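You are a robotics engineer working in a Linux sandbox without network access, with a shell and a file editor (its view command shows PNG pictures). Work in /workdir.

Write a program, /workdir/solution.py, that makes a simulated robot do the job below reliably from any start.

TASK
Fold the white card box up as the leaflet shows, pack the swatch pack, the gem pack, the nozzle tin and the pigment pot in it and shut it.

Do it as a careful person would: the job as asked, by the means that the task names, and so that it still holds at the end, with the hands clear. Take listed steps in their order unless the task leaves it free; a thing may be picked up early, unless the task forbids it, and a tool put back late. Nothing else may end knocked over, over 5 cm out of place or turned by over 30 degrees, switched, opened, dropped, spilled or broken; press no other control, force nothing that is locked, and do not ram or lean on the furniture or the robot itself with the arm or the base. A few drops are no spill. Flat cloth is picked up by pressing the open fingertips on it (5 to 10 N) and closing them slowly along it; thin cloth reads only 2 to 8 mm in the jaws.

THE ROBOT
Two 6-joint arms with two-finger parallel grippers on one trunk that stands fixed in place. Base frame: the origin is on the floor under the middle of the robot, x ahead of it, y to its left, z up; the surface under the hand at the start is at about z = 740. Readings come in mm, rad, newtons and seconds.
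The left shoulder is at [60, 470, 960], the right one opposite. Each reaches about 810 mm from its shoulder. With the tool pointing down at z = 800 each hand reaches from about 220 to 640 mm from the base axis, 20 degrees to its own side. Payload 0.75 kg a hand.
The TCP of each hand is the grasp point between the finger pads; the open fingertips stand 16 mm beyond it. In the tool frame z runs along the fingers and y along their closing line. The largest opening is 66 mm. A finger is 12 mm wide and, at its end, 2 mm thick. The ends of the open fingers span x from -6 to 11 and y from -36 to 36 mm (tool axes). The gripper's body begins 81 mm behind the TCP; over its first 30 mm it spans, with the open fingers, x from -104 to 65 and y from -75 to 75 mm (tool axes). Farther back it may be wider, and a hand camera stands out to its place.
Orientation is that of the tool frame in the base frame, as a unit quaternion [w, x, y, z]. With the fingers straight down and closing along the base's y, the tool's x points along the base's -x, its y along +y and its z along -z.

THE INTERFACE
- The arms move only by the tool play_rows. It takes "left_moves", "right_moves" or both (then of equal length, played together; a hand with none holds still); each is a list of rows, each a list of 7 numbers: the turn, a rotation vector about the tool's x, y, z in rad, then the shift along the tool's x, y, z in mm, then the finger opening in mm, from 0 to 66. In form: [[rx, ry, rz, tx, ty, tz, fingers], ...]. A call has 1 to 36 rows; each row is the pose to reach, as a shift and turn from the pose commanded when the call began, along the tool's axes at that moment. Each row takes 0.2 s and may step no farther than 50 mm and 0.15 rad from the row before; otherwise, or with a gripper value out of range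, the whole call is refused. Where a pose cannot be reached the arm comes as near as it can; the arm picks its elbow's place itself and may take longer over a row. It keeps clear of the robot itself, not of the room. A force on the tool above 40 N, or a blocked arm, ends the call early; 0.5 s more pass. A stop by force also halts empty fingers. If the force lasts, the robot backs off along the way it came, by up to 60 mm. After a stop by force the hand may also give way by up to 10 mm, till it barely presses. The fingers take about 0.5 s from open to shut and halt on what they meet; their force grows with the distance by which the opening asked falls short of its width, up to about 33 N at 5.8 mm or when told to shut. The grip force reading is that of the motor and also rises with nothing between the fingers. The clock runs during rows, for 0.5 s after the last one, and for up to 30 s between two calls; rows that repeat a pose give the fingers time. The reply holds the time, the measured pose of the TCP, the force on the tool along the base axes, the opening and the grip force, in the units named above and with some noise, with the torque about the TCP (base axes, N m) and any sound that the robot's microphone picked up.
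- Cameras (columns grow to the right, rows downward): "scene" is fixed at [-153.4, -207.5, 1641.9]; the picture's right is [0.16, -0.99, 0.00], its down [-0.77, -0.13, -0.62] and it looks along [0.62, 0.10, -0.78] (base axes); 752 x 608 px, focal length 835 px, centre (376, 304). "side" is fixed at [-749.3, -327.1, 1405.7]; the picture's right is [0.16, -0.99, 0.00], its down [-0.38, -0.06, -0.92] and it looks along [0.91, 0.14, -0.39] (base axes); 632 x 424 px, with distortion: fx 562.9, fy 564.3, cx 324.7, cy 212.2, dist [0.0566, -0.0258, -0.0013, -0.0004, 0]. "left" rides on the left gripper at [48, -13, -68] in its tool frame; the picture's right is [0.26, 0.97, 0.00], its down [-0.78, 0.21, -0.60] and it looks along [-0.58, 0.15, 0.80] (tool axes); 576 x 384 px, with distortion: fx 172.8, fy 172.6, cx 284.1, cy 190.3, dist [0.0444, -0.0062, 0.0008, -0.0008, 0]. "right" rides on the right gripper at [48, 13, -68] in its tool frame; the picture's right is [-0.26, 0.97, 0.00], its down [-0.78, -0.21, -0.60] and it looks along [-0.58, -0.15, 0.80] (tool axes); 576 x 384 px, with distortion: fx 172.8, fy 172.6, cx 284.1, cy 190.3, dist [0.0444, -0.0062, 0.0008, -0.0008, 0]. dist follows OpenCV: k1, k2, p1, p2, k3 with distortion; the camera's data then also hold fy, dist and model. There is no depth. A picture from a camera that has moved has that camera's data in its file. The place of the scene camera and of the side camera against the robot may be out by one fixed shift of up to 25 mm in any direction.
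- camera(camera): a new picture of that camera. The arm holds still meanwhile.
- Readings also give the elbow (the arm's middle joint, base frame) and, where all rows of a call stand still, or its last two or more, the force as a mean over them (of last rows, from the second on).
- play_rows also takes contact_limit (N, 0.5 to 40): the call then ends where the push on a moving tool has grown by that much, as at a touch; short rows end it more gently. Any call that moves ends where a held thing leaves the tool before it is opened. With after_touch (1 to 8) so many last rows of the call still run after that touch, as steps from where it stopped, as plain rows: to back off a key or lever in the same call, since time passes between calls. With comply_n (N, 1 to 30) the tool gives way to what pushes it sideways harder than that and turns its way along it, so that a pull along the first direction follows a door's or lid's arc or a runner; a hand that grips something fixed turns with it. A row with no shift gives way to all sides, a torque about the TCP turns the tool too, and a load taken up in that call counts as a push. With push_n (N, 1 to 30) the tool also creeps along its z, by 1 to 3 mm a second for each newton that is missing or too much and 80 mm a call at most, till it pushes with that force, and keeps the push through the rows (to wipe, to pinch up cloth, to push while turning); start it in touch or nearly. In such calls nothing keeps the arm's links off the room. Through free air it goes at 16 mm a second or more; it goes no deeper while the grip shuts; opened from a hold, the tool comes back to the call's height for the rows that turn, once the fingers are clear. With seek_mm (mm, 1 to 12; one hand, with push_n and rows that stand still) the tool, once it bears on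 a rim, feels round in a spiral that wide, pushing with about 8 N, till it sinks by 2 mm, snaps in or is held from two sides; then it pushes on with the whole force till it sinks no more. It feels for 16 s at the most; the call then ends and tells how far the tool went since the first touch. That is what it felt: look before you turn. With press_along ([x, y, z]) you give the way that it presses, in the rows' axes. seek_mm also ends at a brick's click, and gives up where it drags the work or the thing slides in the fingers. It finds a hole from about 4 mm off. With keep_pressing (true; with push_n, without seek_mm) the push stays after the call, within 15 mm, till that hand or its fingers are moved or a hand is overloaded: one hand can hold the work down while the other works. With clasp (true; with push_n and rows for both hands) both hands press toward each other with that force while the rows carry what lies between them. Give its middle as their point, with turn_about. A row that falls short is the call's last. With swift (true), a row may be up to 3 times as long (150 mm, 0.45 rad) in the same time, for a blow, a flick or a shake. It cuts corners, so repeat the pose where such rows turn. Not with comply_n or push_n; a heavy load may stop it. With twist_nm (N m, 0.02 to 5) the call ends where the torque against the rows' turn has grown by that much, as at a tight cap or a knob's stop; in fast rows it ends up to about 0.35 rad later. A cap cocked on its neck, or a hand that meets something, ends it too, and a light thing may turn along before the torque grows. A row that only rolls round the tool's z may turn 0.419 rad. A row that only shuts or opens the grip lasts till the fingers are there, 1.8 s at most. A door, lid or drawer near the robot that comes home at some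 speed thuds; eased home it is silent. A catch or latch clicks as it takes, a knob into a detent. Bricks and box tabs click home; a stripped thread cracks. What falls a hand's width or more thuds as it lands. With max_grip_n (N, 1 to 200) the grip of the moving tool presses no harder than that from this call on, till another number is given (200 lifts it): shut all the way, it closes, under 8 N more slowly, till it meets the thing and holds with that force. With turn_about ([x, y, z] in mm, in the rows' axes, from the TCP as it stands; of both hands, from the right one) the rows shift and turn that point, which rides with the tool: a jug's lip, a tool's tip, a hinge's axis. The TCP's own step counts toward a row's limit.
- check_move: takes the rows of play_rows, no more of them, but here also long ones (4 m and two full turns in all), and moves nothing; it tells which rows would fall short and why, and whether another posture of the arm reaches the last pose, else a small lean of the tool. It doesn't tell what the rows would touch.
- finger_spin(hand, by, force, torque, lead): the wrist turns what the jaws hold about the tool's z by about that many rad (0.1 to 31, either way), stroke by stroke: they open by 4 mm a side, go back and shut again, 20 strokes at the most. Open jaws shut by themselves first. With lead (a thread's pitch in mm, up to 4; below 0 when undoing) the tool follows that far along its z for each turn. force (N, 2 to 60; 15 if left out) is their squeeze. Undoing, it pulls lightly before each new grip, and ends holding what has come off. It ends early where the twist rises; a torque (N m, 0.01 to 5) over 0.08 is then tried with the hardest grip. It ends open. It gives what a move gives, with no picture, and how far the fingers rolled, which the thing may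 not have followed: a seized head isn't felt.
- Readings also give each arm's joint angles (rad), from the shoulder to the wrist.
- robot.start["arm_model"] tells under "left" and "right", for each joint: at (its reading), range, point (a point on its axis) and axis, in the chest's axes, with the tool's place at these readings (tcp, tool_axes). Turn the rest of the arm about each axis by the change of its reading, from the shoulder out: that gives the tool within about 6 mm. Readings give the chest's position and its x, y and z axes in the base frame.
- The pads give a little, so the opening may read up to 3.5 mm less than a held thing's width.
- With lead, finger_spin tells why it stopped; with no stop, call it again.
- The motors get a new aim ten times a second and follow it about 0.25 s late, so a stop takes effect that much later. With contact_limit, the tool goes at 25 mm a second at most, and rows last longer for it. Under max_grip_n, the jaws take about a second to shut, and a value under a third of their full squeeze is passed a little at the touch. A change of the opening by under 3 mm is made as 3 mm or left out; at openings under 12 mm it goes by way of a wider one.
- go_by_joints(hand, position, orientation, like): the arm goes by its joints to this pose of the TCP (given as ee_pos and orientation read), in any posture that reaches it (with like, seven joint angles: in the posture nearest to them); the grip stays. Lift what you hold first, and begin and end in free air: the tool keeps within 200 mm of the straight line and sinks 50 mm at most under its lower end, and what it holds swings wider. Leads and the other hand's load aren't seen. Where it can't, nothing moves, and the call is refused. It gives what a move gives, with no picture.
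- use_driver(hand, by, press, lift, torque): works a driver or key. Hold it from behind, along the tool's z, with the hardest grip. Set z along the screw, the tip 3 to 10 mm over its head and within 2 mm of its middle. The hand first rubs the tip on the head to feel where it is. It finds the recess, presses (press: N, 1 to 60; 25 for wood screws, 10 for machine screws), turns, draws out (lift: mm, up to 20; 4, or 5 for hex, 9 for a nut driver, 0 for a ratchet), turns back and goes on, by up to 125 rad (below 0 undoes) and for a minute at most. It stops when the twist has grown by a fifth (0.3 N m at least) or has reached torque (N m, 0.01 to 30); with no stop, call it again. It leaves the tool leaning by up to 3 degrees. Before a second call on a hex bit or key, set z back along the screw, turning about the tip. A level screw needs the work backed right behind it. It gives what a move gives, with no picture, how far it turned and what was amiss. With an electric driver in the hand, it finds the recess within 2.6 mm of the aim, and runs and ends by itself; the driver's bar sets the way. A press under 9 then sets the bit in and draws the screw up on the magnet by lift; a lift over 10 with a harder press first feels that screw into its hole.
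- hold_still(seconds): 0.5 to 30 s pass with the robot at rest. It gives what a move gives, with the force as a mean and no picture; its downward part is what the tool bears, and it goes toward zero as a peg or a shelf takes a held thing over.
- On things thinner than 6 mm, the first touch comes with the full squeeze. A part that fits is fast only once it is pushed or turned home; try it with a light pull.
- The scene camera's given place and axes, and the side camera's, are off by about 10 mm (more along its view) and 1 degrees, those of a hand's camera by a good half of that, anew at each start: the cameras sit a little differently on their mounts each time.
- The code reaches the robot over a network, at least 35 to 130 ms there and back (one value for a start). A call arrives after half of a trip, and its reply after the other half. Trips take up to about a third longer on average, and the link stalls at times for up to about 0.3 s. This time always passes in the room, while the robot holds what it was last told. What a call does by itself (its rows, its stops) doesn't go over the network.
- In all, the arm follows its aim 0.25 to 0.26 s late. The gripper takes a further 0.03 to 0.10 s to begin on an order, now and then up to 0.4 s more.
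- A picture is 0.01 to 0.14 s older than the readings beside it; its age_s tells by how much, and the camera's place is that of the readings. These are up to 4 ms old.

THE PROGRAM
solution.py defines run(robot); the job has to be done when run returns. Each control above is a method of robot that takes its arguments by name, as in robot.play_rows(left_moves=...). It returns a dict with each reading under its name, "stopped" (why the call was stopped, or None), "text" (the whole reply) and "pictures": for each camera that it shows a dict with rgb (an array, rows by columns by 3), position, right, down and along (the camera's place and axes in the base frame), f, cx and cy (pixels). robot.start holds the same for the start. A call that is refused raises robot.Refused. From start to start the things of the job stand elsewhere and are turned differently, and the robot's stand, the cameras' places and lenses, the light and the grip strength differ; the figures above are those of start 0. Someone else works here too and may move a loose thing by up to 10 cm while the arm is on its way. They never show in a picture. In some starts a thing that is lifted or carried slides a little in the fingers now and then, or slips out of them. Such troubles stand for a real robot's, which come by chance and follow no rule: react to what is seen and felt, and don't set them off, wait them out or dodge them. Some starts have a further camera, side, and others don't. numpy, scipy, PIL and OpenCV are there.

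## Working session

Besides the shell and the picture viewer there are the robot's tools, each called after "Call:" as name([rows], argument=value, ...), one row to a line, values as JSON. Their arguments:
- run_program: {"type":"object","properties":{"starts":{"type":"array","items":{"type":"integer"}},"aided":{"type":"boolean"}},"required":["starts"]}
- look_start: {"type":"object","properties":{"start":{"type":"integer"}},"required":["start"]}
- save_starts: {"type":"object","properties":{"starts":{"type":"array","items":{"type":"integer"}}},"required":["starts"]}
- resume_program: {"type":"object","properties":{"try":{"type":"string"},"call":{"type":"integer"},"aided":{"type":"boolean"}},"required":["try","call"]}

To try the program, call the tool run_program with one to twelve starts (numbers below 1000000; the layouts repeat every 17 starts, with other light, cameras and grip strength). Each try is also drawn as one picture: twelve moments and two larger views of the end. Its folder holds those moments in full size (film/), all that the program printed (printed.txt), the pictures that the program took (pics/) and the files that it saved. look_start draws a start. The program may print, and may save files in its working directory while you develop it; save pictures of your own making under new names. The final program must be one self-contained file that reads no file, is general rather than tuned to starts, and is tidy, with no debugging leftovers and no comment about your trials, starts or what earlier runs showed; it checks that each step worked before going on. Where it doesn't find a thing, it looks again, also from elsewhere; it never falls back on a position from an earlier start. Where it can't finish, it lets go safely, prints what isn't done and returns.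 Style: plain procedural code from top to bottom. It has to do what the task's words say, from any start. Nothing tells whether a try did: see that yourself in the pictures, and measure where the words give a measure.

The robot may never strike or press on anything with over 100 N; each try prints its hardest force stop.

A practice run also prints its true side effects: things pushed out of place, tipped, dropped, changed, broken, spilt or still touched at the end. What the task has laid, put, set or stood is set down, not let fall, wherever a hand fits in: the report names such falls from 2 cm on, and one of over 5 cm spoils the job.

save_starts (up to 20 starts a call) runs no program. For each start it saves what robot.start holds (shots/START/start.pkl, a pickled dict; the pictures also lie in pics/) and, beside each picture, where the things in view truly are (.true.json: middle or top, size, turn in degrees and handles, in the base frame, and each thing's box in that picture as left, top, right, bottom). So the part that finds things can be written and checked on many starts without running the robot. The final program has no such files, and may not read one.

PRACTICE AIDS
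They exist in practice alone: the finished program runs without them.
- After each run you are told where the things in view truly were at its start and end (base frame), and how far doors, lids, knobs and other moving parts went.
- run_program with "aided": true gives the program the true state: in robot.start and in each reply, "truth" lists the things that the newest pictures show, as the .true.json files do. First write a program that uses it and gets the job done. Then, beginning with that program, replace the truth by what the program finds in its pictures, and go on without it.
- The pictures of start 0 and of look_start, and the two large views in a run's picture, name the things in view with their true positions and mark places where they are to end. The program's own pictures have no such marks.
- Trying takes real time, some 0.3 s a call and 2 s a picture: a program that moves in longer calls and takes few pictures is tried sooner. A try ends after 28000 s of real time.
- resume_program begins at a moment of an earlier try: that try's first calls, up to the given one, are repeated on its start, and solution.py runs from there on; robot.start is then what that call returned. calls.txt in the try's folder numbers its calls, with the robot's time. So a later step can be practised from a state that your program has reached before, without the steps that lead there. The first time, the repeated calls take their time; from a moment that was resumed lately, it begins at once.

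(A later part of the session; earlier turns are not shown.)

```bash
cd /workdir && cat src/look.py
```

```text
# ---------------------------------------------------------------- looking

OVERVIEW = np.array([[0.8, -0.2, 1.75, 0, 1.85, 0.8], [0.8, -0.05, 1.6, 0, 1.5, 0.8], [0.65, 0.15, 1.35, 0, 1.25, 0.55]])


def overview(aside=0.0):
    """Pictures of the whole table from high above it."""
    pics = []
    for h in SIDE:
        park(OTHER[h])
        for q in OVERVIEW:
            travel(h, q + aside * np.array([1, 0, 0, -1, 0, 4]), 66)
            pics.append(take(h))
    return pics


def sight_in(count):
    """Calibrate both arms on the flat blank, with views from postures as unlike as may be."""
    options, fits = viewpoints(box_dots()[::3], (15, 30, 45)), []
    for h in SIDE:
        own = [o for o in options if o.hand == h][:250]
        park(OTHER[h])
        for k in range(count if own else 0):
            used = [v.q for v in S.views + fits if v.hand == h] + [PARK]
            o = max(own, key=lambda o: min(np.linalg.norm((o.q - q)[3:] * [1, 1.5, 0.7]) for q in used) - 0.8 * o.score)
            travel(h, o.q, (66, 30)[k % 2])
            S.pics.append(take(h))
            fits.append(see_flat(S.pics[-1], S.B))
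        S.mounts[h] = fit_mount(h, [p for p in S.pics if p['cam'] == h])
    taken = len(S.views) + len(fits)
    if (keep_views(fits) < 2.5).sum() < 0.7 * taken:
        raise Trouble('the views of the flat box do not agree')


def survey(aside):
    """Find the blank, the table, the leaflet and the items, and calibrate the arms."""
    S.pics = overview(aside)
    S.lens, S.mounts = {}, {}
    for h in SIDE:
        own = [p for p in S.pics if p['cam'] == h]
        balance(h, own)
        S.mounts[h] = fit_mount(h, own)
        S.arm[h].mount = MOUNT[h] @ dpose(S.mounts[h][0])
        fingers = np.max([p['open'] for p in own], 0) * (np.arange(len(own[0]['open'])) < own[0]['cy'] + 25)[:, None]
        S.lens[h] = {**own[0], 'open': cv2.erode(fingers, np.ones((15, 15)), borderValue=0)}
    find_blank(S.pics)
    map_room(S.pics)
    sight_in(3)
    map_room(S.pics)
    note_items(S.pics, ITEMS)


def note_items(pics, names):
    """Take over the places of those of the items named that the pictures show beside the box and not far from where they lay."""
    box = cKDTree(box_dots()[:, :2])
    for name in names:
        for T in find_item(name, pics):
            gone = np.linalg.norm((T - S.items.get(name, T))[:2, 3])
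            if box.query(T[:2, 3])[0] > 14 and gone < 135:
                if gone > 25:
                    S.former[name] = S.items[name]
                S.items[name] = T
                break


def seek_item(name):
    for aside in (0.0, 0.15, -0.15):
        found = find_item(name, overview(aside))
        if found:
            S.items[name] = found[0]
            return
    raise Trouble('the %s is not to be seen' % name)


def sure(fit, ranges):
    return fit.share > 0.6 and max(fit.sd[:2]) < 1.5 and all(sum(fit.agree[n] for n in family([name])) >= 12 for name in ranges)


def look(ranges=None, shapes=({},), tilts=(12, 25, 40), twice=False):
    """See where the box stands and how its creases are bent: about as in one of the shapes, those in `ranges` anywhere between two angles."""
    def likeliest(poses):
        fits = [see_box(pics, B, {**S.ang, **shape}, ranges) for B in poses for shape in shapes]
        return max(fits, key=lambda fit: support(pics, fit.B, fit.angles, list(PANELS)))
    ranges, pics = ranges or {}, []
    options = viewpoints(np.concatenate([box_dots()[::5]] + [box_dots([n]) for n in ranges]), tilts, shapes)
    for count in (1, 2, 3):
        if options:
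            o = min(options, key=lambda o: o.score + 0.12 * np.abs(o.q - S.arm[o.hand].aim).sum())
            park(OTHER[o.hand])
            travel(o.hand, o.q, 66)
            pics.append(take(o.hand))
            options = [p for p in options if np.linalg.norm(p.eye - o.eye) > 110]
            if count > bool(twice or ranges or shapes[1:]) or not options:
                fit = likeliest([S.B])
                if sure(fit, ranges):
                    break
    if pics and fit.share < 0.6:
        fit = likeliest([S.B] + search_near(pics))
    if not pics or fit.share < 0.5:
        pics += overview()
        fit = likeliest([S.B] + search_near(pics) + [B for B in search_box(pics, 8) if B[:3, 0] @ S.B[:3, 0] > 0.5])
        if fit.share < 0.4:
            raise Trouble('the box is not to be seen')
    moved = fit.B @ inv(S.B)
    S.items.update({name: moved @ S.items[name] for name in S.packed})
    S.B, S.ang = fit.B, fit.angles
    note_items(pics, [name for name in ITEMS if name not in S.packed])
    return pics


def check_box(h):
    """Make sure from close by that the box still stands where it was seen."""
    if not S.trusted:
        pic = take(h)
        e = edges_seen(pic, camera_pose(pic), frames(S.B, S.ang), list(PANELS), 9)
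        if e.found.sum() < 0.35 * len(e.found) - 10:
            S.trusted = True
            raise Trouble('the box is not where it was')
```

```bash
cd /workdir && cat src/ctl.py && cat src/find.py
```

```text
# ---------------------------------------------------------------- moving the arms

SAG = np.array([0, 3.5, 1.4, 17.0, 25.0, 0]) * 1e-3
BAND = np.array([3.5, 2.0, 4.0, 3.0, 3.5, 3.5]) * 1e-3
BAND_LOAD = np.array([0, 2.4, 1.3, 0, 0, 0]) * 1e-3
RUN_UP = np.array([8, 24, 12, 10, 10, 10]) * 1e-3
GIVE = np.array([4.0, 4.5, 2.5, 15.0, 10.0, 0]) * 1e-6
S = SimpleNamespace()


class Trouble(Exception):
    """A step that did not work."""


class Stuck(Exception):
    """A step that did not work however often it was tried."""


def begin(robot):
    """Set up what is known: the arms' state, and nothing yet of the room."""
    S.robot, S.reading, S.clicks, S.arm = robot, robot.start, 0, {}
    for h in SIDE:
        q = read_q(robot.start, h)
        S.arm[h] = SimpleNamespace(q=q, aim=q, cmd=read_pose(robot.start, h), way=np.zeros(6), bias=np.zeros(6), off=np.zeros(6),
                                   push=np.zeros(3), grip=66.0, mount=MOUNT[h], gain=np.float32(1), adrift=True)
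    S.B, S.ang, S.fast, S.trusted = shift(740 * UP), dict(FLAT), set(), False
    S.items, S.former, S.packed, S.held = {}, {}, set(), None
    S.leaflet, S.walls, S.slack = np.zeros((0, 3)), np.zeros((0, 4)), 0.0


def note(r):
    S.reading = r
    S.clicks += str(r.get('heard')).count('click')
    for h, a in S.arm.items():
        a.q = read_q(r, h)
    return r


def wait(seconds):
    note(S.robot.hold_still(seconds=seconds))


def where(h):
    """The true pose of a tool."""
    return fk(h, S.arm[h].q + S.arm[h].off)


def aimed(h):
    """The true pose that a tool was last sent to."""
    return fk(h, S.arm[h].aim + S.arm[h].off)


def joints_for(h, T, near=None):
    a = S.arm[h]
    q = ik(h, T, (a.aim if near is None else near) + a.off)
    if q is None or (q - a.off < Q_LO).any() or (q - a.off > Q_HI).any():
        raise Trouble('the %s hand cannot reach %s' % (h, np.round(T[:3, 3])))
    return q - a.off


def order(h, q, way):
    """The joint command that brings the soft, sticky arm to q when it comes from the given way."""
    g, push = gravity(h, q), jac(h, q)[:3].T @ S.arm[h].push
    return q - SAG * g + (BAND + BAND_LOAD * np.abs(g - push / 1000)) * way - S.arm[h].bias + GIVE * push


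def anchor(h, q):
    """Go to q by joints, which makes the commanded pose known exactly."""
    a = S.arm[h]
    T = fk(h, order(h, q, np.zeros(6)))
    x, y, z, w = Rot.from_matrix(T[:3, :3]).as_quat()
    note(S.robot.go_by_joints(hand=h, position=T[:3, 3].tolist(), orientation=[w, x, y, z], like=np.insert(q, 2, 0).tolist()))
    a.cmd, a.aim, a.way, a.adrift = T, q, np.zeros(6), False


def miss(h):
    """How far the fingertips are from where they were sent."""
    return apply(where(h), TIP) - apply(aimed(h), TIP)


def resync(h):
    """In free air: anchor a hand whose commanded pose has been reset."""
    if S.arm[h].adrift or np.linalg.norm(miss(h)) > 12:
        with suppress(S.robot.Refused):
            anchor(h, S.arm[h].aim)


def play(paths, grips=None, ramp=1, **options):
    """Play joint paths {hand: [q, ...]} together, with openings {hand: mm or [mm, ...]}."""
    plans = {}
    for h, path in paths.items():
        a = S.arm[h]
        grip = (grips or {}).get(h, a.grip)
        grip = list(grip) if np.ndim(grip) else [grip] * len(path)
        qs, plan = [a.aim] + list(path), []
        for i in range(1, len(qs)):
            ahead = qs[min(i + 1, len(qs) - 1)]
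            a.way = np.clip(a.way + (qs[i] + ahead - 2 * qs[i - 1]) / 0.002, -1, 1)
            plan.append((fk(h, np.clip(order(h, qs[i], a.way), Q_LO, Q_HI)), float(grip[i - 1])))
        plans[h], a.aim, a.grip = plan, qs[-1], grip[-1]
    count = max(len(p) for p in plans.values())
    steps = [{h: p[min(i, len(p) - 1)] for h, p in plans.items()} for i in range(count)]
    while steps:
        steps = short_rows(steps, ramp)
        part, steps, ramp = steps[:36], steps[36:], 1
        rows = {h + '_moves': [dlog(inv(S.arm[h].cmd) @ s[h][0]).tolist() + [s[h][1]] for s in part] for h in part[0]}
        r = note(S.robot.play_rows(**rows, **options))
        fault = r['stopped'] or next((k + ' ' + r[k] for k in r if 'out of reach' in k), None)
        for h in part[0]:
            S.arm[h].cmd = part[-1][h][0]
        if r['stopped']:
            kept = {h: (a.cmd, a.grip) for h, a in S.arm.items()}
            for h, a in S.arm.items():
                a.cmd, a.adrift = fk(h, a.q), True
            if 'held thing' in fault and not S.held:
                steps = [{**kept, **s} for s in part[int(re.search(r'row (\d+)', fault + ' row 36')[1]) - 1:] + steps] or [kept]
                continue
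        if fault:
            for h in part[0]:
                a = S.arm[h]
                a.cmd = a.cmd if r['stopped'] else fk(h, order(h, a.q, a.way))
                a.aim, a.push, a.adrift = a.q, np.zeros(3), True
            raise Trouble(fault)


def short_rows(steps, ramp):
    """Cut steps {hand: (pose, opening)} into rows that the robot takes, the first into `ramp` at least."""
    rows, last = [], {h: a.cmd for h, a in S.arm.items()}
    for step in steps:
        moves = {h: dlog(inv(last[h]) @ T) for h, (T, _) in step.items()}
        n = int(max(max(np.linalg.norm(d[:3]) / 0.14, np.linalg.norm(d[3:]) / 47) for d in moves.values())) + (1 if rows else ramp)
        rows += [{h: (last[h] @ dpose(d * (k + 1) / n), step[h][1]) for h, d in moves.items()} for k in range(n)]
        last = {h: T for h, (T, _) in step.items()}
    return rows


def move(h, poses, step=20.0, widths=None, **options):
    """Take the fingertips straight from pose to pose, `step` mm a row, with an opening for each pose."""
    poses = [poses] if np.ndim(poses) == 2 else poses
    path, grips, q, A, before = [], [], S.arm[h].aim, aimed(h), S.arm[h].grip
    for T, width in zip(poses, np.broadcast_to(before if widths is None else widths, len(poses))):
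        a, b, w = apply(A, TIP), apply(T, TIP), turn_of(A[:3, :3].T @ T[:3, :3])
        n = int(max(np.linalg.norm(b - a) / step, np.linalg.norm(w) / min(0.12, step / 60))) + 1
        for f in np.arange(1, n + 1) / n:
            R = A[:3, :3] @ turn(w * f)
            q = joints_for(h, pose(R, a + (b - a) * f - R @ TIP), q)
            path.append(q)
            grips.append(before + (width - before) * f)
        A, before = T, width
    play({h: path}, {h: grips}, **options)


def set_grip(h, width, force=200):
    play({h: [S.arm[h].aim]}, {h: width}, max_grip_n=force)


def lean(h, force):
    """Make a hand that is in touch push with about this force (base frame, N), without sliding."""
    S.arm[h].push = np.asarray(force, float)
    play({h: [S.arm[h].aim]})


def settle(h, tol=1.5, tries=3):
    """In free air: back off a little and come again, allowing for the miss, till the fingertips are where they were sent."""
    a = S.arm[h]
    for _ in range(tries):
        off = miss(h)
        if np.hypot(off[0], off[1]) < tol and abs(off[2]) < 3:
            return
        if np.linalg.norm(off) > 13:
            raise Trouble('something is in the way of the %s hand' % h)
        a.bias = a.bias + a.q - a.aim
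        play({h: [a.aim - RUN_UP * np.where(a.way < 0, -1, 1)] * 2 + [a.aim] * 2})


def swing(goals, grips=None):
    """Move by joints to {hand: q}, or through {hand: [q, ...]}."""
    paths = {}
    for h, stops in goals.items():
        S.arm[h].bias = np.zeros(6)
        stops, paths[h] = [S.arm[h].aim] + list(np.atleast_2d(stops)), []
        for p, q in zip(stops, stops[1:]):
            v = jac(h, (p + q) / 2) @ (q - p)
            n = int(max(np.linalg.norm(v[:3]) / 36, np.linalg.norm(v[3:]) / 0.125, np.abs(q - p).max() / 0.15)) + 1
            paths[h] += [p + (q - p) * (i + 1) / n for i in range(n)]
    play(paths, grips)

# ---------------------------------------------------------------- finding things on the table

CELL = 8.0
GRID = np.stack(np.meshgrid(np.arange(-100, 1000, CELL), np.arange(-850, 750, CELL), [741.0], indexing='ij'), -1)[:, :, 0]
COMPASS = np.array([[np.cos(a), np.sin(a)] for a in np.radians(np.arange(0, 360, 15))])
SQUARE = np.array([[1, 1], [-1, 1], [-1, -1], [1, -1.0]])


def prism(outline, *heights):
    return np.array([[x, y, z] for z in heights for x, y in outline])


ITEMS = {'swatch pack': block_dots([-36, -19, 0], [36, 19, 20], 10), 'gem pack': block_dots([-30, -20, 0], [30, 20, 20], 10),
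         'nozzle tin': prism(COMPASS * 23.5, 0, 20), 'pigment pot': prism(COMPASS * 18.5, 0, 22)}
PATCHES = [('swatch pack', ITEMS['swatch pack'], lambda r, g, b: (g < 0.73 * r) & (b < 0.44 * r) & (r > 70)),
           ('swatch pack', ITEMS['swatch pack'], lambda r, g, b: (r - g > 0.49 * (r - b)) & (g < 0.92 * r) & (g > 0.93 * b) & (r > 70)),
           ('gem pack', ITEMS['gem pack'], lambda r, g, b: (g > 1.05 * r) & (g > 1.2 * b) & (g > 30)),
           ('gem pack', ITEMS['gem pack'], lambda r, g, b: (g > 1.07 * r) & (g > 1.07 * b) & (g > 30)),
           ('nozzle tin', prism(COMPASS * 23, 20), lambda r, g, b: (r - b < 0.08 * (r + g + b)) & (abs(2 * g - r - b) < 0.25 * g) & (g > 65)),
           ('nozzle tin', prism(SQUARE * [18.5, 5.5], 20), lambda r, g, b: (b > 1.2 * r) & (g > r) & (b > 1.08 * g) & (b > 50)),
           ('pigment pot', ITEMS['pigment pot'], lambda r, g, b: (b > 1.15 * g) & (r > 1.1 * g) & (b > 40))]


def from_above(pic, mask):
    return np.nan_to_num(pixels(mask.astype(np.float32), project(pic, camera_pose(pic), GRID)))


def wood_and_white(pics):
    """For each cell of the table's plane, in how many pictures it looks like wood and in how many like white card."""
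    wood = sum(from_above(p, (p['warm'] > 0.085) & (p['light'] > 60) & (p['open'] > 0)) for p in pics)
    return wood, sum(from_above(p, (np.abs(p['warm']) < 0.065) & (p['light'] > 105) & (p['open'] > 0)) for p in pics)


def cells(polygons, corner=GRID[0, 0], shape=GRID.shape[:2], grow=0):
    """A mask of the cells that lie in or near any of the polygons."""
    mask = np.zeros(shape, np.float32)
    for P in polygons:
        cv2.fillConvexPoly(mask, cv2.convexHull(np.round(16 * (P[:, 1::-1] - corner[1::-1]) / CELL).astype(np.int32)), 1.0, shift=4)
    return cv2.dilate(mask, np.ones((2 * grow + 1,) * 2))


def shadows(B, angles):
    return [apply(F, PANELS[n].rim) for n, F in frames(B, angles).items()]


def match(evidence, template, count):
    """The distinct poses at which a square template covers the most evidence."""
    n, found, poses = len(template), [], []
    for heading in range(0, 360, 3):
        turned = cv2.warpAffine(template, cv2.getRotationMatrix2D((n // 2, n // 2), heading, 1), (n, n))
        score = cv2.filter2D(evidence.astype(np.float32), -1, turned, borderType=cv2.BORDER_CONSTANT)
        peaks = np.argwhere((score == cv2.dilate(score, np.ones((15, 15)))) & (score > 0.5 * score.max()))
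        found += [(-score[i, j], *GRID[i, j, :2], np.radians(heading), S.B[2, 3]) for i, j in peaks[:20]]
    for x in sorted(found):
        if len(poses) < count and all(np.abs(box_pose(x[1:]) - B)[:2].max(0) @ [200, 0, 0, 1] > 80 for B in poses):
            poses.append(box_pose(x[1:]))
    return poses


def search_box(pics, count):
    """Rough poses that the box may have: white within its outline and wood around it."""
    inside, wider = [cells(shadows(np.eye(4), S.ang), np.full(2, -45 * CELL), (91, 91), grow) for grow in (0, 4)]
    wood, white = wood_and_white(pics)
    return match((white - wood) / np.maximum(white + wood, 1), inside / inside.sum() - 1.3 * (wider - inside) / (wider - inside).sum(), count)


def search_near(pics):
    """Rough poses that a box which has shifted may have: of those at which little of it falls on wood, the best supported."""
    steps = product(range(-120, 121, 10), range(-120, 121, 10), np.radians(range(-24, 25, 4)), [0])
    poses = np.array([box_pose(place_of(S.B) + step) for step in steps])
    P = carry(poses, np.concatenate([apply(F, PANELS[n].face) for n, F in frames(np.eye(4), S.ang).items()]))
    amiss = [np.maximum((p['warm'] > 0.085) * p['open'], 0.1 * (1 - p['open'])) for p in pics]
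    cost = sum(np.nan_to_num(pixels(plane, project(p, camera_pose(p), P)), nan=0.1).sum(1) for p, plane in zip(pics, amiss))
    return sorted(poses[np.argsort(cost)[:250]], key=lambda B: -support(pics[:3], B, S.ang, list(PANELS), 8))[:3]


def map_room(pics):
    """The table's edges, the walls that may stand along its far ones, and the leaflet, a board that leans back from its foot."""
    wood, white = wood_and_white(pics)
    box = cells(shadows(S.B, S.ang), grow=2) > 0
    bare = cv2.morphologyEx((wood > np.maximum(white, 0.9)).astype(np.uint8), cv2.MORPH_OPEN, np.ones((3, 3))) > 0
    _, parts = cv2.connectedComponents((bare | box).astype(np.uint8))
    top = (bare & (parts == parts[box][0])).astype(np.uint8)
    rim = GRID[top > cv2.erode(top, np.ones((3, 3)))]
    sides = [np.array([rz(a + k * np.pi / 2)[:, 0] for k in range(4)]) for a in np.radians(np.arange(0, 90, 1))]
    normals = max(sides, key=lambda N: np.exp((rim @ N.T - np.percentile(rim @ N.T, 99, axis=0)).clip(None, 0) / 12).sum())
    S.table = np.c_[normals, -np.percentile(rim @ normals.T, 97, axis=0)]
    S.walls = np.array([e - [0, 0, 0, 30] for e in S.table if max(e @ np.r_[shoulder(h), 1] for h in SIDE) < -90]).reshape(-1, 4)
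    template = np.zeros((71, 71), np.float32)
    template[30:43, 3:68] = -1
    template[35:43, 9:62] = 1
    poses = match((on_table(GRID) > 12) * (wood < 0.5) * (white > 0.9) * ~box, template, 12)
    L = max(poses, key=lambda L: unit(L[:3, 3] - S.B[:3, 3]) @ L[:3, 0] > 0.3)
    board = [(d, w, max(1.42 * d, 0)) for d in np.arange(-6, 190, 13) for w in np.arange(-220, 221, 22)]
    S.leaflet = apply(L, board + [(d, w, z) for d in range(60, 181, 30) for w in (-220, 220) for z in range(0, int(1.4 * d), 30)])


def on_table(P):
    """How far within the table's edges points lie."""
    return -(P @ S.table[:, :3].T + S.table[:, 3]).max(-1)


def fit_patch(pic, patch, shape):
    """The pose of a shape on the table that covers a patch of a picture, and its doubt in mm (None where it does not fit)."""
    C, spots = camera_pose(pic), np.argwhere(patch)[:, ::-1] + 0.5
    extent = (spots @ COMPASS.T).max(0) + 0.3
    size = np.mean(extent + np.roll(extent, 12))
    start = GRID.reshape(-1, 3)[np.linalg.norm(project(pic, C, GRID + 15 * UP) - spots.mean(0), axis=-1).argmin()]

    def miss(x):
        return (project(pic, C, apply(box_pose([*x[:3], S.B[2, 3]]), shape)) @ COMPASS.T).max(0) + x[3] - extent
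    fits = [solve(miss, x, x, [100, 100, 0.5, 3], 1.0, 6) for x in [np.r_[start[:2], a, 0] for a in (0, 0.8, 1.6, 2.4)]]
    x, _, r = min(fits, key=lambda fit: np.abs(fit[2]).mean())
    if np.abs(np.sort(r)[:18]).mean() < 0.4 + 0.016 * size and r.max() < 2 + 0.2 * size and abs(x[3]) < 1.3 + 0.035 * size and on_table(np.r_[x[:2], 0]) > -20:
        return (np.abs(r).mean() + 0.3 * abs(x[3]) + 0.5) * np.linalg.norm(start - C[:3, 3]) / pic['f'], box_pose([*x[:3], S.B[2, 3]])


def find_item(name, pics, floor=0.0):
    """The poses at which the pictures show an item that lies `floor` mm above the table, the surest first."""
    found = []
    for pic in pics:
        clear = np.maximum(pic['open'], pic['colour'].std(2) > 0.15 * pic['colour'].mean(2))
        for shape, colour in [p[1:] for p in PATCHES if p[0] == name]:
            mask = cv2.morphologyEx(colour(*np.moveaxis(pic['colour'], 2, 0)).astype(np.uint8), cv2.MORPH_CLOSE, np.ones((3, 3)))
            count, parts, stats, _ = cv2.connectedComponentsWithStats(mask)
            whole = [k for k in range(1, count) if 25 < stats[k, 4] < 30000 and clear[parts == k].mean() > 0.8]
            found += [fit_patch(pic, parts == k, shape + floor * UP) for k in sorted(whole, key=lambda k: -stats[k, 4])[:6]]
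    return [shift(floor * UP) @ B for _, B in sorted(filter(None, found), key=lambda f: f[0])]


def find_blank(pics):
    """Find the flat blank in the pictures and keep those that show it as views for the calibration."""
    tried = []
    for B in search_box(pics, 6):
        fits = [see_flat(pic, B) for pic in pics]
        tried.append((sum(max(f.agree - 0.55 * f.count, 0) for f in fits), B, fits))
        if sum(f.agree > max(0.75 * f.count, 250) for f in fits) > 1:
            break
    score, S.B, fits = max(tried, key=lambda t: t[0])
    if score < 40:
        raise Trouble('the flat box is not to be seen')
    S.places, S.views = [place_of(S.B)], []
    keep_views(fits)


def keep_views(fits):
    for f in fits:
        f.place = len(S.places) - 1
        S.views += [f] * bool(f.agree > max(70, 0.55 * f.count))
    return calibrate()
```

```bash
cd /workdir && cat src/dev.py && cat viz/leaf.py && echo ------ && cat viz/cast.py && echo ----- && cat viz/items.py && echo ---- && cat viz/lg.py && grep -n "given_pose\|prepare(" viz/*.py src/*.py
```

```text
import pickle, os, time, traceback, builtins
def print(*a):
    with open('out.txt','a') as f: builtins.print(*a,file=f)
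np.set_printoptions(precision=1, suppress=True, linewidth=200)
LOG=[]
SHORT={'right side':'S+','left side':'S-','right front ear':'F+','left front ear':'F-','right back ear':'B+','left back ear':'B-','front wall':'fw','wall top':'top','inner wall':'in','back wall':'bw','lid':'lid','right lid wing':'W+','left lid wing':'W-','lid flap':'flap'}
def fmt(v,d=0): return ','.join('%.*f'%(d,x) for x in v)
def pl(x): return fmt(np.array(x[:3])*[1,1,57.3])
class Spy:
    def __init__(s,robot,n=0): s.r=robot; s.start=robot.start; s.Refused=robot.Refused; s.n=n; s.truth={}; s.fresh={}; s.see(robot.start)
    def see(s,r):
        for t in r.get('truth') or []: k=t['name'].replace('white card box ',''); s.truth[k]=s.fresh[k]=t
    def __getattr__(s,k):
        def f(**kw):
            s.n+=1
            try: r=getattr(s.r,k)(**kw)
            except s.Refused as e: print('   ## refused',s.n,k,str(e)[:150]); raise
            for a in r:
                if 'out of reach' in a or not any(w in a for w in ('left','right','chest','clock','stopped','text','pictures','truth','taken','head pan','stops so far')): print('   ##',s.n,a,str(r[a])[:90])
            if r.get('stopped') and ('held thing' not in r['stopped'] or S.held): print('   ##',s.n,r['stopped'][:90])
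            if k=='camera': s.see(r)
            LOG.append(dict(n=s.n,call=k,kw=kw if k=='camera' else None,r={a:b for a,b in r.items() if a not in('pictures','text')},arm={h:dict(vars(a)) for h,a in S.arm.items()},B=S.B,ang=dict(S.ang),items=dict(S.items),fast=set(S.fast),packed=set(S.packed),ranges=getattr(S,'ranges',None),by=[x.name for x in traceback.extract_stack()[-6:-1]]))
            return r
        return f
def mark(name):
    wait(0.5); pickle.dump((S.robot.n,{k:v for k,v in vars(S).items() if k!='robot'}),open('state_%s.pkl'%name,'wb')); pickle.dump(LOG,open('log.pkl','wb'))
    open('state_%s.key'%name,'w').write('%.1f %s'%(S.reading['clock'],S.reading['left_ee_pos']))
    print('== %s call %d t %.0f'%(name,S.robot.n,S.reading['clock']))
def restore(robot,path):
    n,d=pickle.load(open(path,'rb')); vars(S).update(d); S.robot=Spy(robot,n)
def box_err():
    b=S.robot.truth.get('white card box')
    if not b: return ''
    d=place_of(S.B)-[*b['centre'][:2],np.radians(b['yaw']-90),740]; d[2]=(d[2]+np.pi)%(2*np.pi)-np.pi
    return 'err '+fmt(d[:3]*[1,1,57.3])+(' TILT %d'%b['tilt'] if b['tilt']>1 else '')
def peek(tag='',cams=('scene',)):
    S.robot.fresh={}
    for c in cams: S.robot.camera(camera=c)
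    t=S.robot.fresh; b=t.get('white card box')
    print('  [%d] %s:'%(S.robot.n,tag),b and fmt([*b['centre'],(b['yaw']-90)%360,b['tilt']]),' '.join('%s=%d'%(s,t[k]['now']) for k,s in SHORT.items() if k in t and abs(t[k]['now'])>1))
def ang(cam,*names):
    S.robot.fresh={}; S.robot.camera(camera=cam); t=S.robot.fresh; b=t.get('white card box')
    return ' '.join('%s=%.1f'%(s,t[k]['now']) for k,s in SHORT.items() if k in t and s in names)+(' box %d %d %d %d'%(*b['centre'],(b['yaw']-90)%360) if b else '')
def tell(h,tag=''):
    Bi=inv(S.B); a=apply(Bi@where(h),TIP); print('   ',S.robot.n,tag,h[0],fmt(a),'miss',fmt(a-apply(Bi@aimed(h),TIP),1),'F',fmt(Bi[:3,:3]@S.reading[h+'_wrist_force']),'w%.0f f%.0f'%(S.reading[h+'_grip_width'],S.reading[h+'_finger_force']))
def item_errs():
    t=S.robot.truth
    return ' '.join('%s %s'%(k[:3],fmt(T[:2,3]-t[k]['centre'][:2])+(':%d'%((np.degrees(place_of(T)[2])-t[k]['yaw']+90)%180-90) if 'pack' in k else '')) for k,T in S.items.items() if k in t)
def hook(name,after=None,before=None):
    f=globals()[name]
    def g(*a,**k):
        if before: before(*a,**k)
        r=f(*a,**k)
        if after: after(r,*a,**k)
        return r
    globals()[name]=g
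SHOWN={}
def after_look(pics,ranges=None,*a,**k):
    t=S.robot.fresh; out=[]
    for n,s in SHORT.items():
        v=t[n]['now'] if n in t else np.nan
        if n in (ranges or {}) or abs(S.ang[n]-v)>4 or abs(v-SHOWN.get(n,0))>3: out.append('%s=%.0f/%.0f'%(s,S.ang[n],v)); SHOWN[n]=v
    print('    look[%d] n%d %s %s %s'%(S.robot.n,len(pics),pl(place_of(S.B)),box_err(),' '.join(out)))
def before_look(ranges=None,*a,**k): S.robot.fresh={}; S.ranges=ranges or {}
hook('look',after_look,before_look)
def said(n): return lambda *a,**k: print('  [%d] %s %s'%(S.robot.n,n,' '.join(SHORT.get(x,str(x)) for x in a if isinstance(x,(str,int)))))
for n in 'nip_up lay_over fold_ear raise_front lock_front raise_lid shut_lid press_lid press_wall carry_item slide_leg seek_item overview'.split(): hook(n,None,said(n))
hook('keep_views',lambda r,fits: print('    views',' '.join('%s%d/%d'%(f.hand[0],f.agree,f.count) for f in fits),'| res',fmt(r,1),box_err(),'z%.1f'%S.B[2,3]))
hook('survey',lambda *a: print('    items',item_errs(),'| leaflet',fmt(S.leaflet[10]),'walls',len(S.walls)))
hook('hover_over',lambda o,name,p: print('    hover',o.hand[0],item_errs().partition(name[:3])[2].split(' ')[1:2],'to',fmt(o.goal[:3,3])))
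def steps(last=99):
    for k,(what,step) in list(enumerate(STEPS))[S.first:last]:
        step(); mark(str(k+1))
    if last>=len(STEPS):
        for h in SIDE: park(h)
def harness(robot,body,src=None):
    import glob
    if robot.start['clock']>0:
        d='/workdir/runs/%s/log.pkl'%src[0]; L=pickle.load(open(d,'rb')); i=[e['n'] for e in L].index(src[1])
        states=[(pickle.load(open(f,'rb')),f) for f in glob.glob(d[:-7]+'state_[0-9].pkl')]
        (n,st),f=max([s for s in states if s[0][0]<=src[1]],key=lambda s:s[0][0])
        S.former={}; vars(S).update(st); S.first=int(f[-5]); S.robot=Spy(robot,src[1])
        if n<src[1]:
            e,nx=L[i],L[min(i+1,len(L)-1)]
            assert e['call'] in('camera','hold_still')
            S.arm={h:SimpleNamespace(**a) for h,a in e['arm'].items()}
            S.B,S.ang,S.items,S.fast=nx['B'],dict(nx['ang']),dict(nx['items']),set(nx['fast']); S.packed=set(nx.get('packed',S.packed))
            note(next(x['r'] for x in L[i::-1] if 'left_ee_pos' in x['r']))
        pickle.dump((src[1],{k:v for k,v in vars(S).items() if k!='robot'}),open('state_%d.pkl'%S.first,'wb'))
        print('from',src,'step',S.first+1)
    else: begin(Spy(robot)); S.first=0
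    try: body()
    except Exception as e:
        print('FAIL',repr(e)[:200],' < '.join('%s:%d'%(f.name,f.lineno) for f in traceback.extract_tb(e.__traceback__)[::-1] if f.name not in('g','f','<lambda>'))[:400]); mark('fail')
    pickle.dump(LOG,open('log.pkl','wb')); builtins.print(open('out.txt').read()[-60:])
def pick(robot,cases):
    def gap(src):
        e=[e for e in pickle.load(open('/workdir/runs/%s/log.pkl'%src[0],'rb')) if e['n']<=src[1] and 'clock' in e['r']][-1]
        return abs(e['r']['clock']-robot.start['clock'])
    src=min(cases,key=gap); harness(robot,cases[src],src)
import sys,pickle,glob
exec(open('/workdir/viz/lg.py').read().split("if __name__")[0])
run=sys.argv[1]
n,st=pickle.load(open('/workdir/runs/%s/state_1.pkl'%run,'rb')); vars(S).update(st)
wood,white=wood_and_white(S.pics)
old=S.leaflet.copy(); map_room(S.pics)
box = cells(shadows(S.B, S.ang), grow=2) > 0
ev=(on_table(GRID) > 12) * (wood < 0.5) * (white > 0.9) * ~box
im=np.dstack([np.clip(white*50,0,255),ev*200,np.clip(wood*50,0,255)]).astype('uint8')
im=cv2.resize(im,None,fx=4,fy=4,interpolation=cv2.INTER_NEAREST)
im[cv2.resize((np.abs(on_table(GRID))<4).astype('uint8'),None,fx=4,fy=4,interpolation=cv2.INTER_NEAREST)>0]=255
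for P,c in((old,(0,255,255)),(S.leaflet,(255,255,0))):
  for p in P[:42]: cv2.circle(im,tuple(((p[1::-1]-GRID[0,0,1::-1])/CELL*4).astype(int).tolist()),2,c,-1)
im=im[::-1,::-1]
from mont import mont
M=mont([p['rgb'][...,::-1] for p in S.pics[:6]],2,400,267)
M=cv2.resize(M,(M.shape[1]*im.shape[0]//M.shape[0],im.shape[0]))
cv2.imwrite('/workdir/viz/a.png',np.hstack([im,M]))
------
import sys,pickle,glob
exec(open('/workdir/viz/lg.py').read().split("if __name__")[0])
rows=[]
for f in sorted(glob.glob('/workdir/runs/0[6-9]*/state_1.pkl')):
    n,st=pickle.load(open(f,'rb')); vars(S).update(st)
    if len(S.pics)<10: continue
    P=np.concatenate([apply(F,PANELS[n].face) for n,F in frames(S.B,S.ang).items()])
    for h in SIDE:
        own=[p for p in S.pics if p['cam']==h]
        c=np.concatenate([np.stack([pixels(pl,project(p,camera_pose(p),P)) for pl in (*np.moveaxis(p['colour'],2,0),p['open'])],1) for p in own])
        c=c[(c[:,3]>0.9)&(c[:,:3].max(1)<250)&(c[:,:3].max(1)>90)]
        card=np.median(np.log(c[:,[0,2]]/c[:,1:2]),0)
        a=np.concatenate([p['colour'][::4,::4][(p['open'][::4,::4]>0)&(p['light'][::4,::4]>105)&(p['light'][::4,::4]<250)] for p in own[:3]])
        w=np.log(a[:,0]/a[:,2]); lo=w<np.percentile(w,40)
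        est=np.median(np.log(a[lo][:,[0,2]]/a[lo][:,1:2]),0)
        hi=w>np.percentile(w,10)+0.25
        wood=np.median(np.log(a[hi][:,[0,2]]/a[hi][:,1:2]),0)
        rows.append((f.split('/')[-2],h[0],*card,*est,*wood,np.median(c[:,1])))
pickle.dump(rows,open('/tmp/cast.pkl','wb'))
X=np.array([r[2:] for r in rows]); print(len(X))
np.set_printoptions(precision=3,suppress=True)
for nm,v in (('card r/g',X[:,0]),('card b/g',X[:,1]),('card r/b',X[:,0]-X[:,1]),('est-card r',X[:,2]-X[:,0]),('est-card b',X[:,3]-X[:,1]),('wood-card r/b',X[:,4]-X[:,5]-X[:,0]+X[:,1]),('wood r/b',X[:,4]-X[:,5]),('light',X[:,6])): print(nm,np.percentile(v,[0,5,25,50,75,95,100]))
for k in np.argsort(X[:,1]-X[:,0])[[0,1,2,3,4,-2,-1]]: print(rows[k][:2],X[k])
-----
exec(open('/workdir/viz/lg.py').read().split("if __name__")[0])
run,name=sys.argv[1],[k for k in ITEMS if k.startswith(sys.argv[2])][0]; L=log(run); last=None
for n in sorted(L):
    if L[n]['call']=='camera':
        for t in L[n]['r'].get('truth') or []:
            if t['name']==name and (last is None or np.abs(np.r_[t['centre'],t['yaw']]-last).max()>2):
                last=np.r_[t['centre'],t['yaw']]; print('%d:%s(%s)'%(n,fmt(last),L[n]['by'][-3][:10]),end=' ')
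print()
----
import sys,pickle,glob,json,re
exec(''.join(open('/workdir/src/%s.py'%n).read() for n in 'kin ctl box vis see find plan look task fold job'.split()))
sys.path.insert(0,'/workdir/viz')
np.set_printoptions(precision=1,suppress=True,linewidth=200)
def fmt(v,d=0): return ','.join('%.*f'%(d,x) for x in v)
def rundir(run): return min(glob.glob('/workdir/runs/'+run+'*'),key=len)
def log(run): return {e['n']:e for e in pickle.load(open(rundir(run)+'/log.pkl','rb'))}
def state(run,name): vars(S).update(pickle.load(open(rundir(run)+'/state_%s.pkl'%name,'rb'))[1])
def at(e):
    S.arm={h:SimpleNamespace(**a) for h,a in e['arm'].items()}; S.B,S.ang,S.items,S.fast=e['B'],dict(e['ang']),dict(e['items']),e['fast']; S.reading={**{h+'_grip_width':S.arm[h].grip for h in SIDE},**e['r']}
    for h,a in S.arm.items():
        if h+'_ee_pos' in e['r']: a.q=read_q(e['r'],h)
def trace(run,a,b,hands=None):
    L=log(run); last={}
    for n in range(a,b+1):
        if n not in L: print(n,"refused"); continue
        e=L[n]
        if e['call']=='camera': print(n,'camera',e['kw']['camera']); continue
        at(e); Bi=inv(S.B); s='%d %s'%(n,'<'.join(x for x in e['by'][::-1] if x not in('g','<lambda>','play'))[:22])
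        for h in hands or SIDE:
            p=apply(Bi@where(h),TIP); w=e['r'].get(h+'_grip_width',0); F=Bi[:3,:3]@e['r'][h+'_wrist_force']
            if h not in last or np.abs(last[h]-np.r_[p,w]).max()>0.4 or hands: s+=' |%s %s miss %s F %s w%.1f/%.0f f%.0f'%(h[0],fmt(p),fmt(p-apply(Bi@aimed(h),TIP),1),fmt(F),w,S.arm[h].grip,e['r'][h+'_finger_force'])
            last[h]=np.r_[p,w]
        print(s,e['r'].get('heard') or '')
def picture(run,n):
    L=log(run); cams=[k for k in sorted(L) if L[k]['call']=='camera']
    fs=sorted(glob.glob(rundir(run)+'/pics/*.png'),key=lambda f:int(re.search(r'(\d+)_\w+.png',f)[1]))[-len(cams):]
    f=fs[cams.index(n)]; at(L[n]); pic=json.load(open(f[:-4]+'.json')); pic['rgb']=cv2.imread(f)[...,::-1].copy()
    return prepare(pic,L[n]['kw']['camera'])
def overlay(pic,B,angles,tag='',z=2):
    im=cv2.resize(pic['rgb'][...,::-1],None,fx=z,fy=z,interpolation=cv2.INTER_CUBIC); e=edges_seen(pic,camera_pose(pic),frames(B,angles),list(PANELS),2)
    for a,o,n,f in zip(e.at,e.off,e.n,e.found):
        p=(a-o*n)*z; cv2.circle(im,(int(p[0]),int(p[1])),1,(0,200,0) if f and abs(o)<1.3 else (0,0,255),-1)
    cv2.putText(im,tag,(4,20),0,.7,(0,0,255),2); return im
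from mont import mont
if __name__=='__main__' and len(sys.argv)>3: trace(sys.argv[1],int(sys.argv[2]),int(sys.argv[3]),sys.argv[4:])
viz/bcase.py:6:        at({**e,'r':{}}); pic=json.load(open(f[:-4]+'.json')); pic['rgb']=cv2.imread(f)[...,::-1].copy(); pics.append(prepare(pic,e['kw']['camera']))
viz/lg.py:29:    return prepare(pic,L[n]['kw']['camera'])
viz/tfind.py:16:    use+=[prepare(dict(st['pictures'][c]),c) for c in SIDE]; t=time.time()
viz/top.py:19:            p=st['pictures'][c]; uv=project(p,given_pose(p),P).astype(np.float32); im=cv2.remap(p['rgb'][...,::-1],uv[...,0],uv[...,1],1)
viz/tsee.py:8:    return prepare(pic,e['kw']['camera'])
viz/world.py:18:    use+=[prepare(dict(st['pictures'][c]),c) for c in st['pictures']]
src/vis.py:22:def given_pose(pic):
src/vis.py:30:    return prepare(dict(pic, q={g: S.arm[g].q for g in SIDE}, width={g: S.reading[g + '_grip_width'] for g in SIDE}))
src/vis.py:33:def prepare(pic):
src/vis.py:51:        prepare(pic)
src/vis.py:56:    return fk(h, pic['q'][h] + S.arm[h].off) @ S.arm[h].mount if h in SIDE else given_pose(pic)
```

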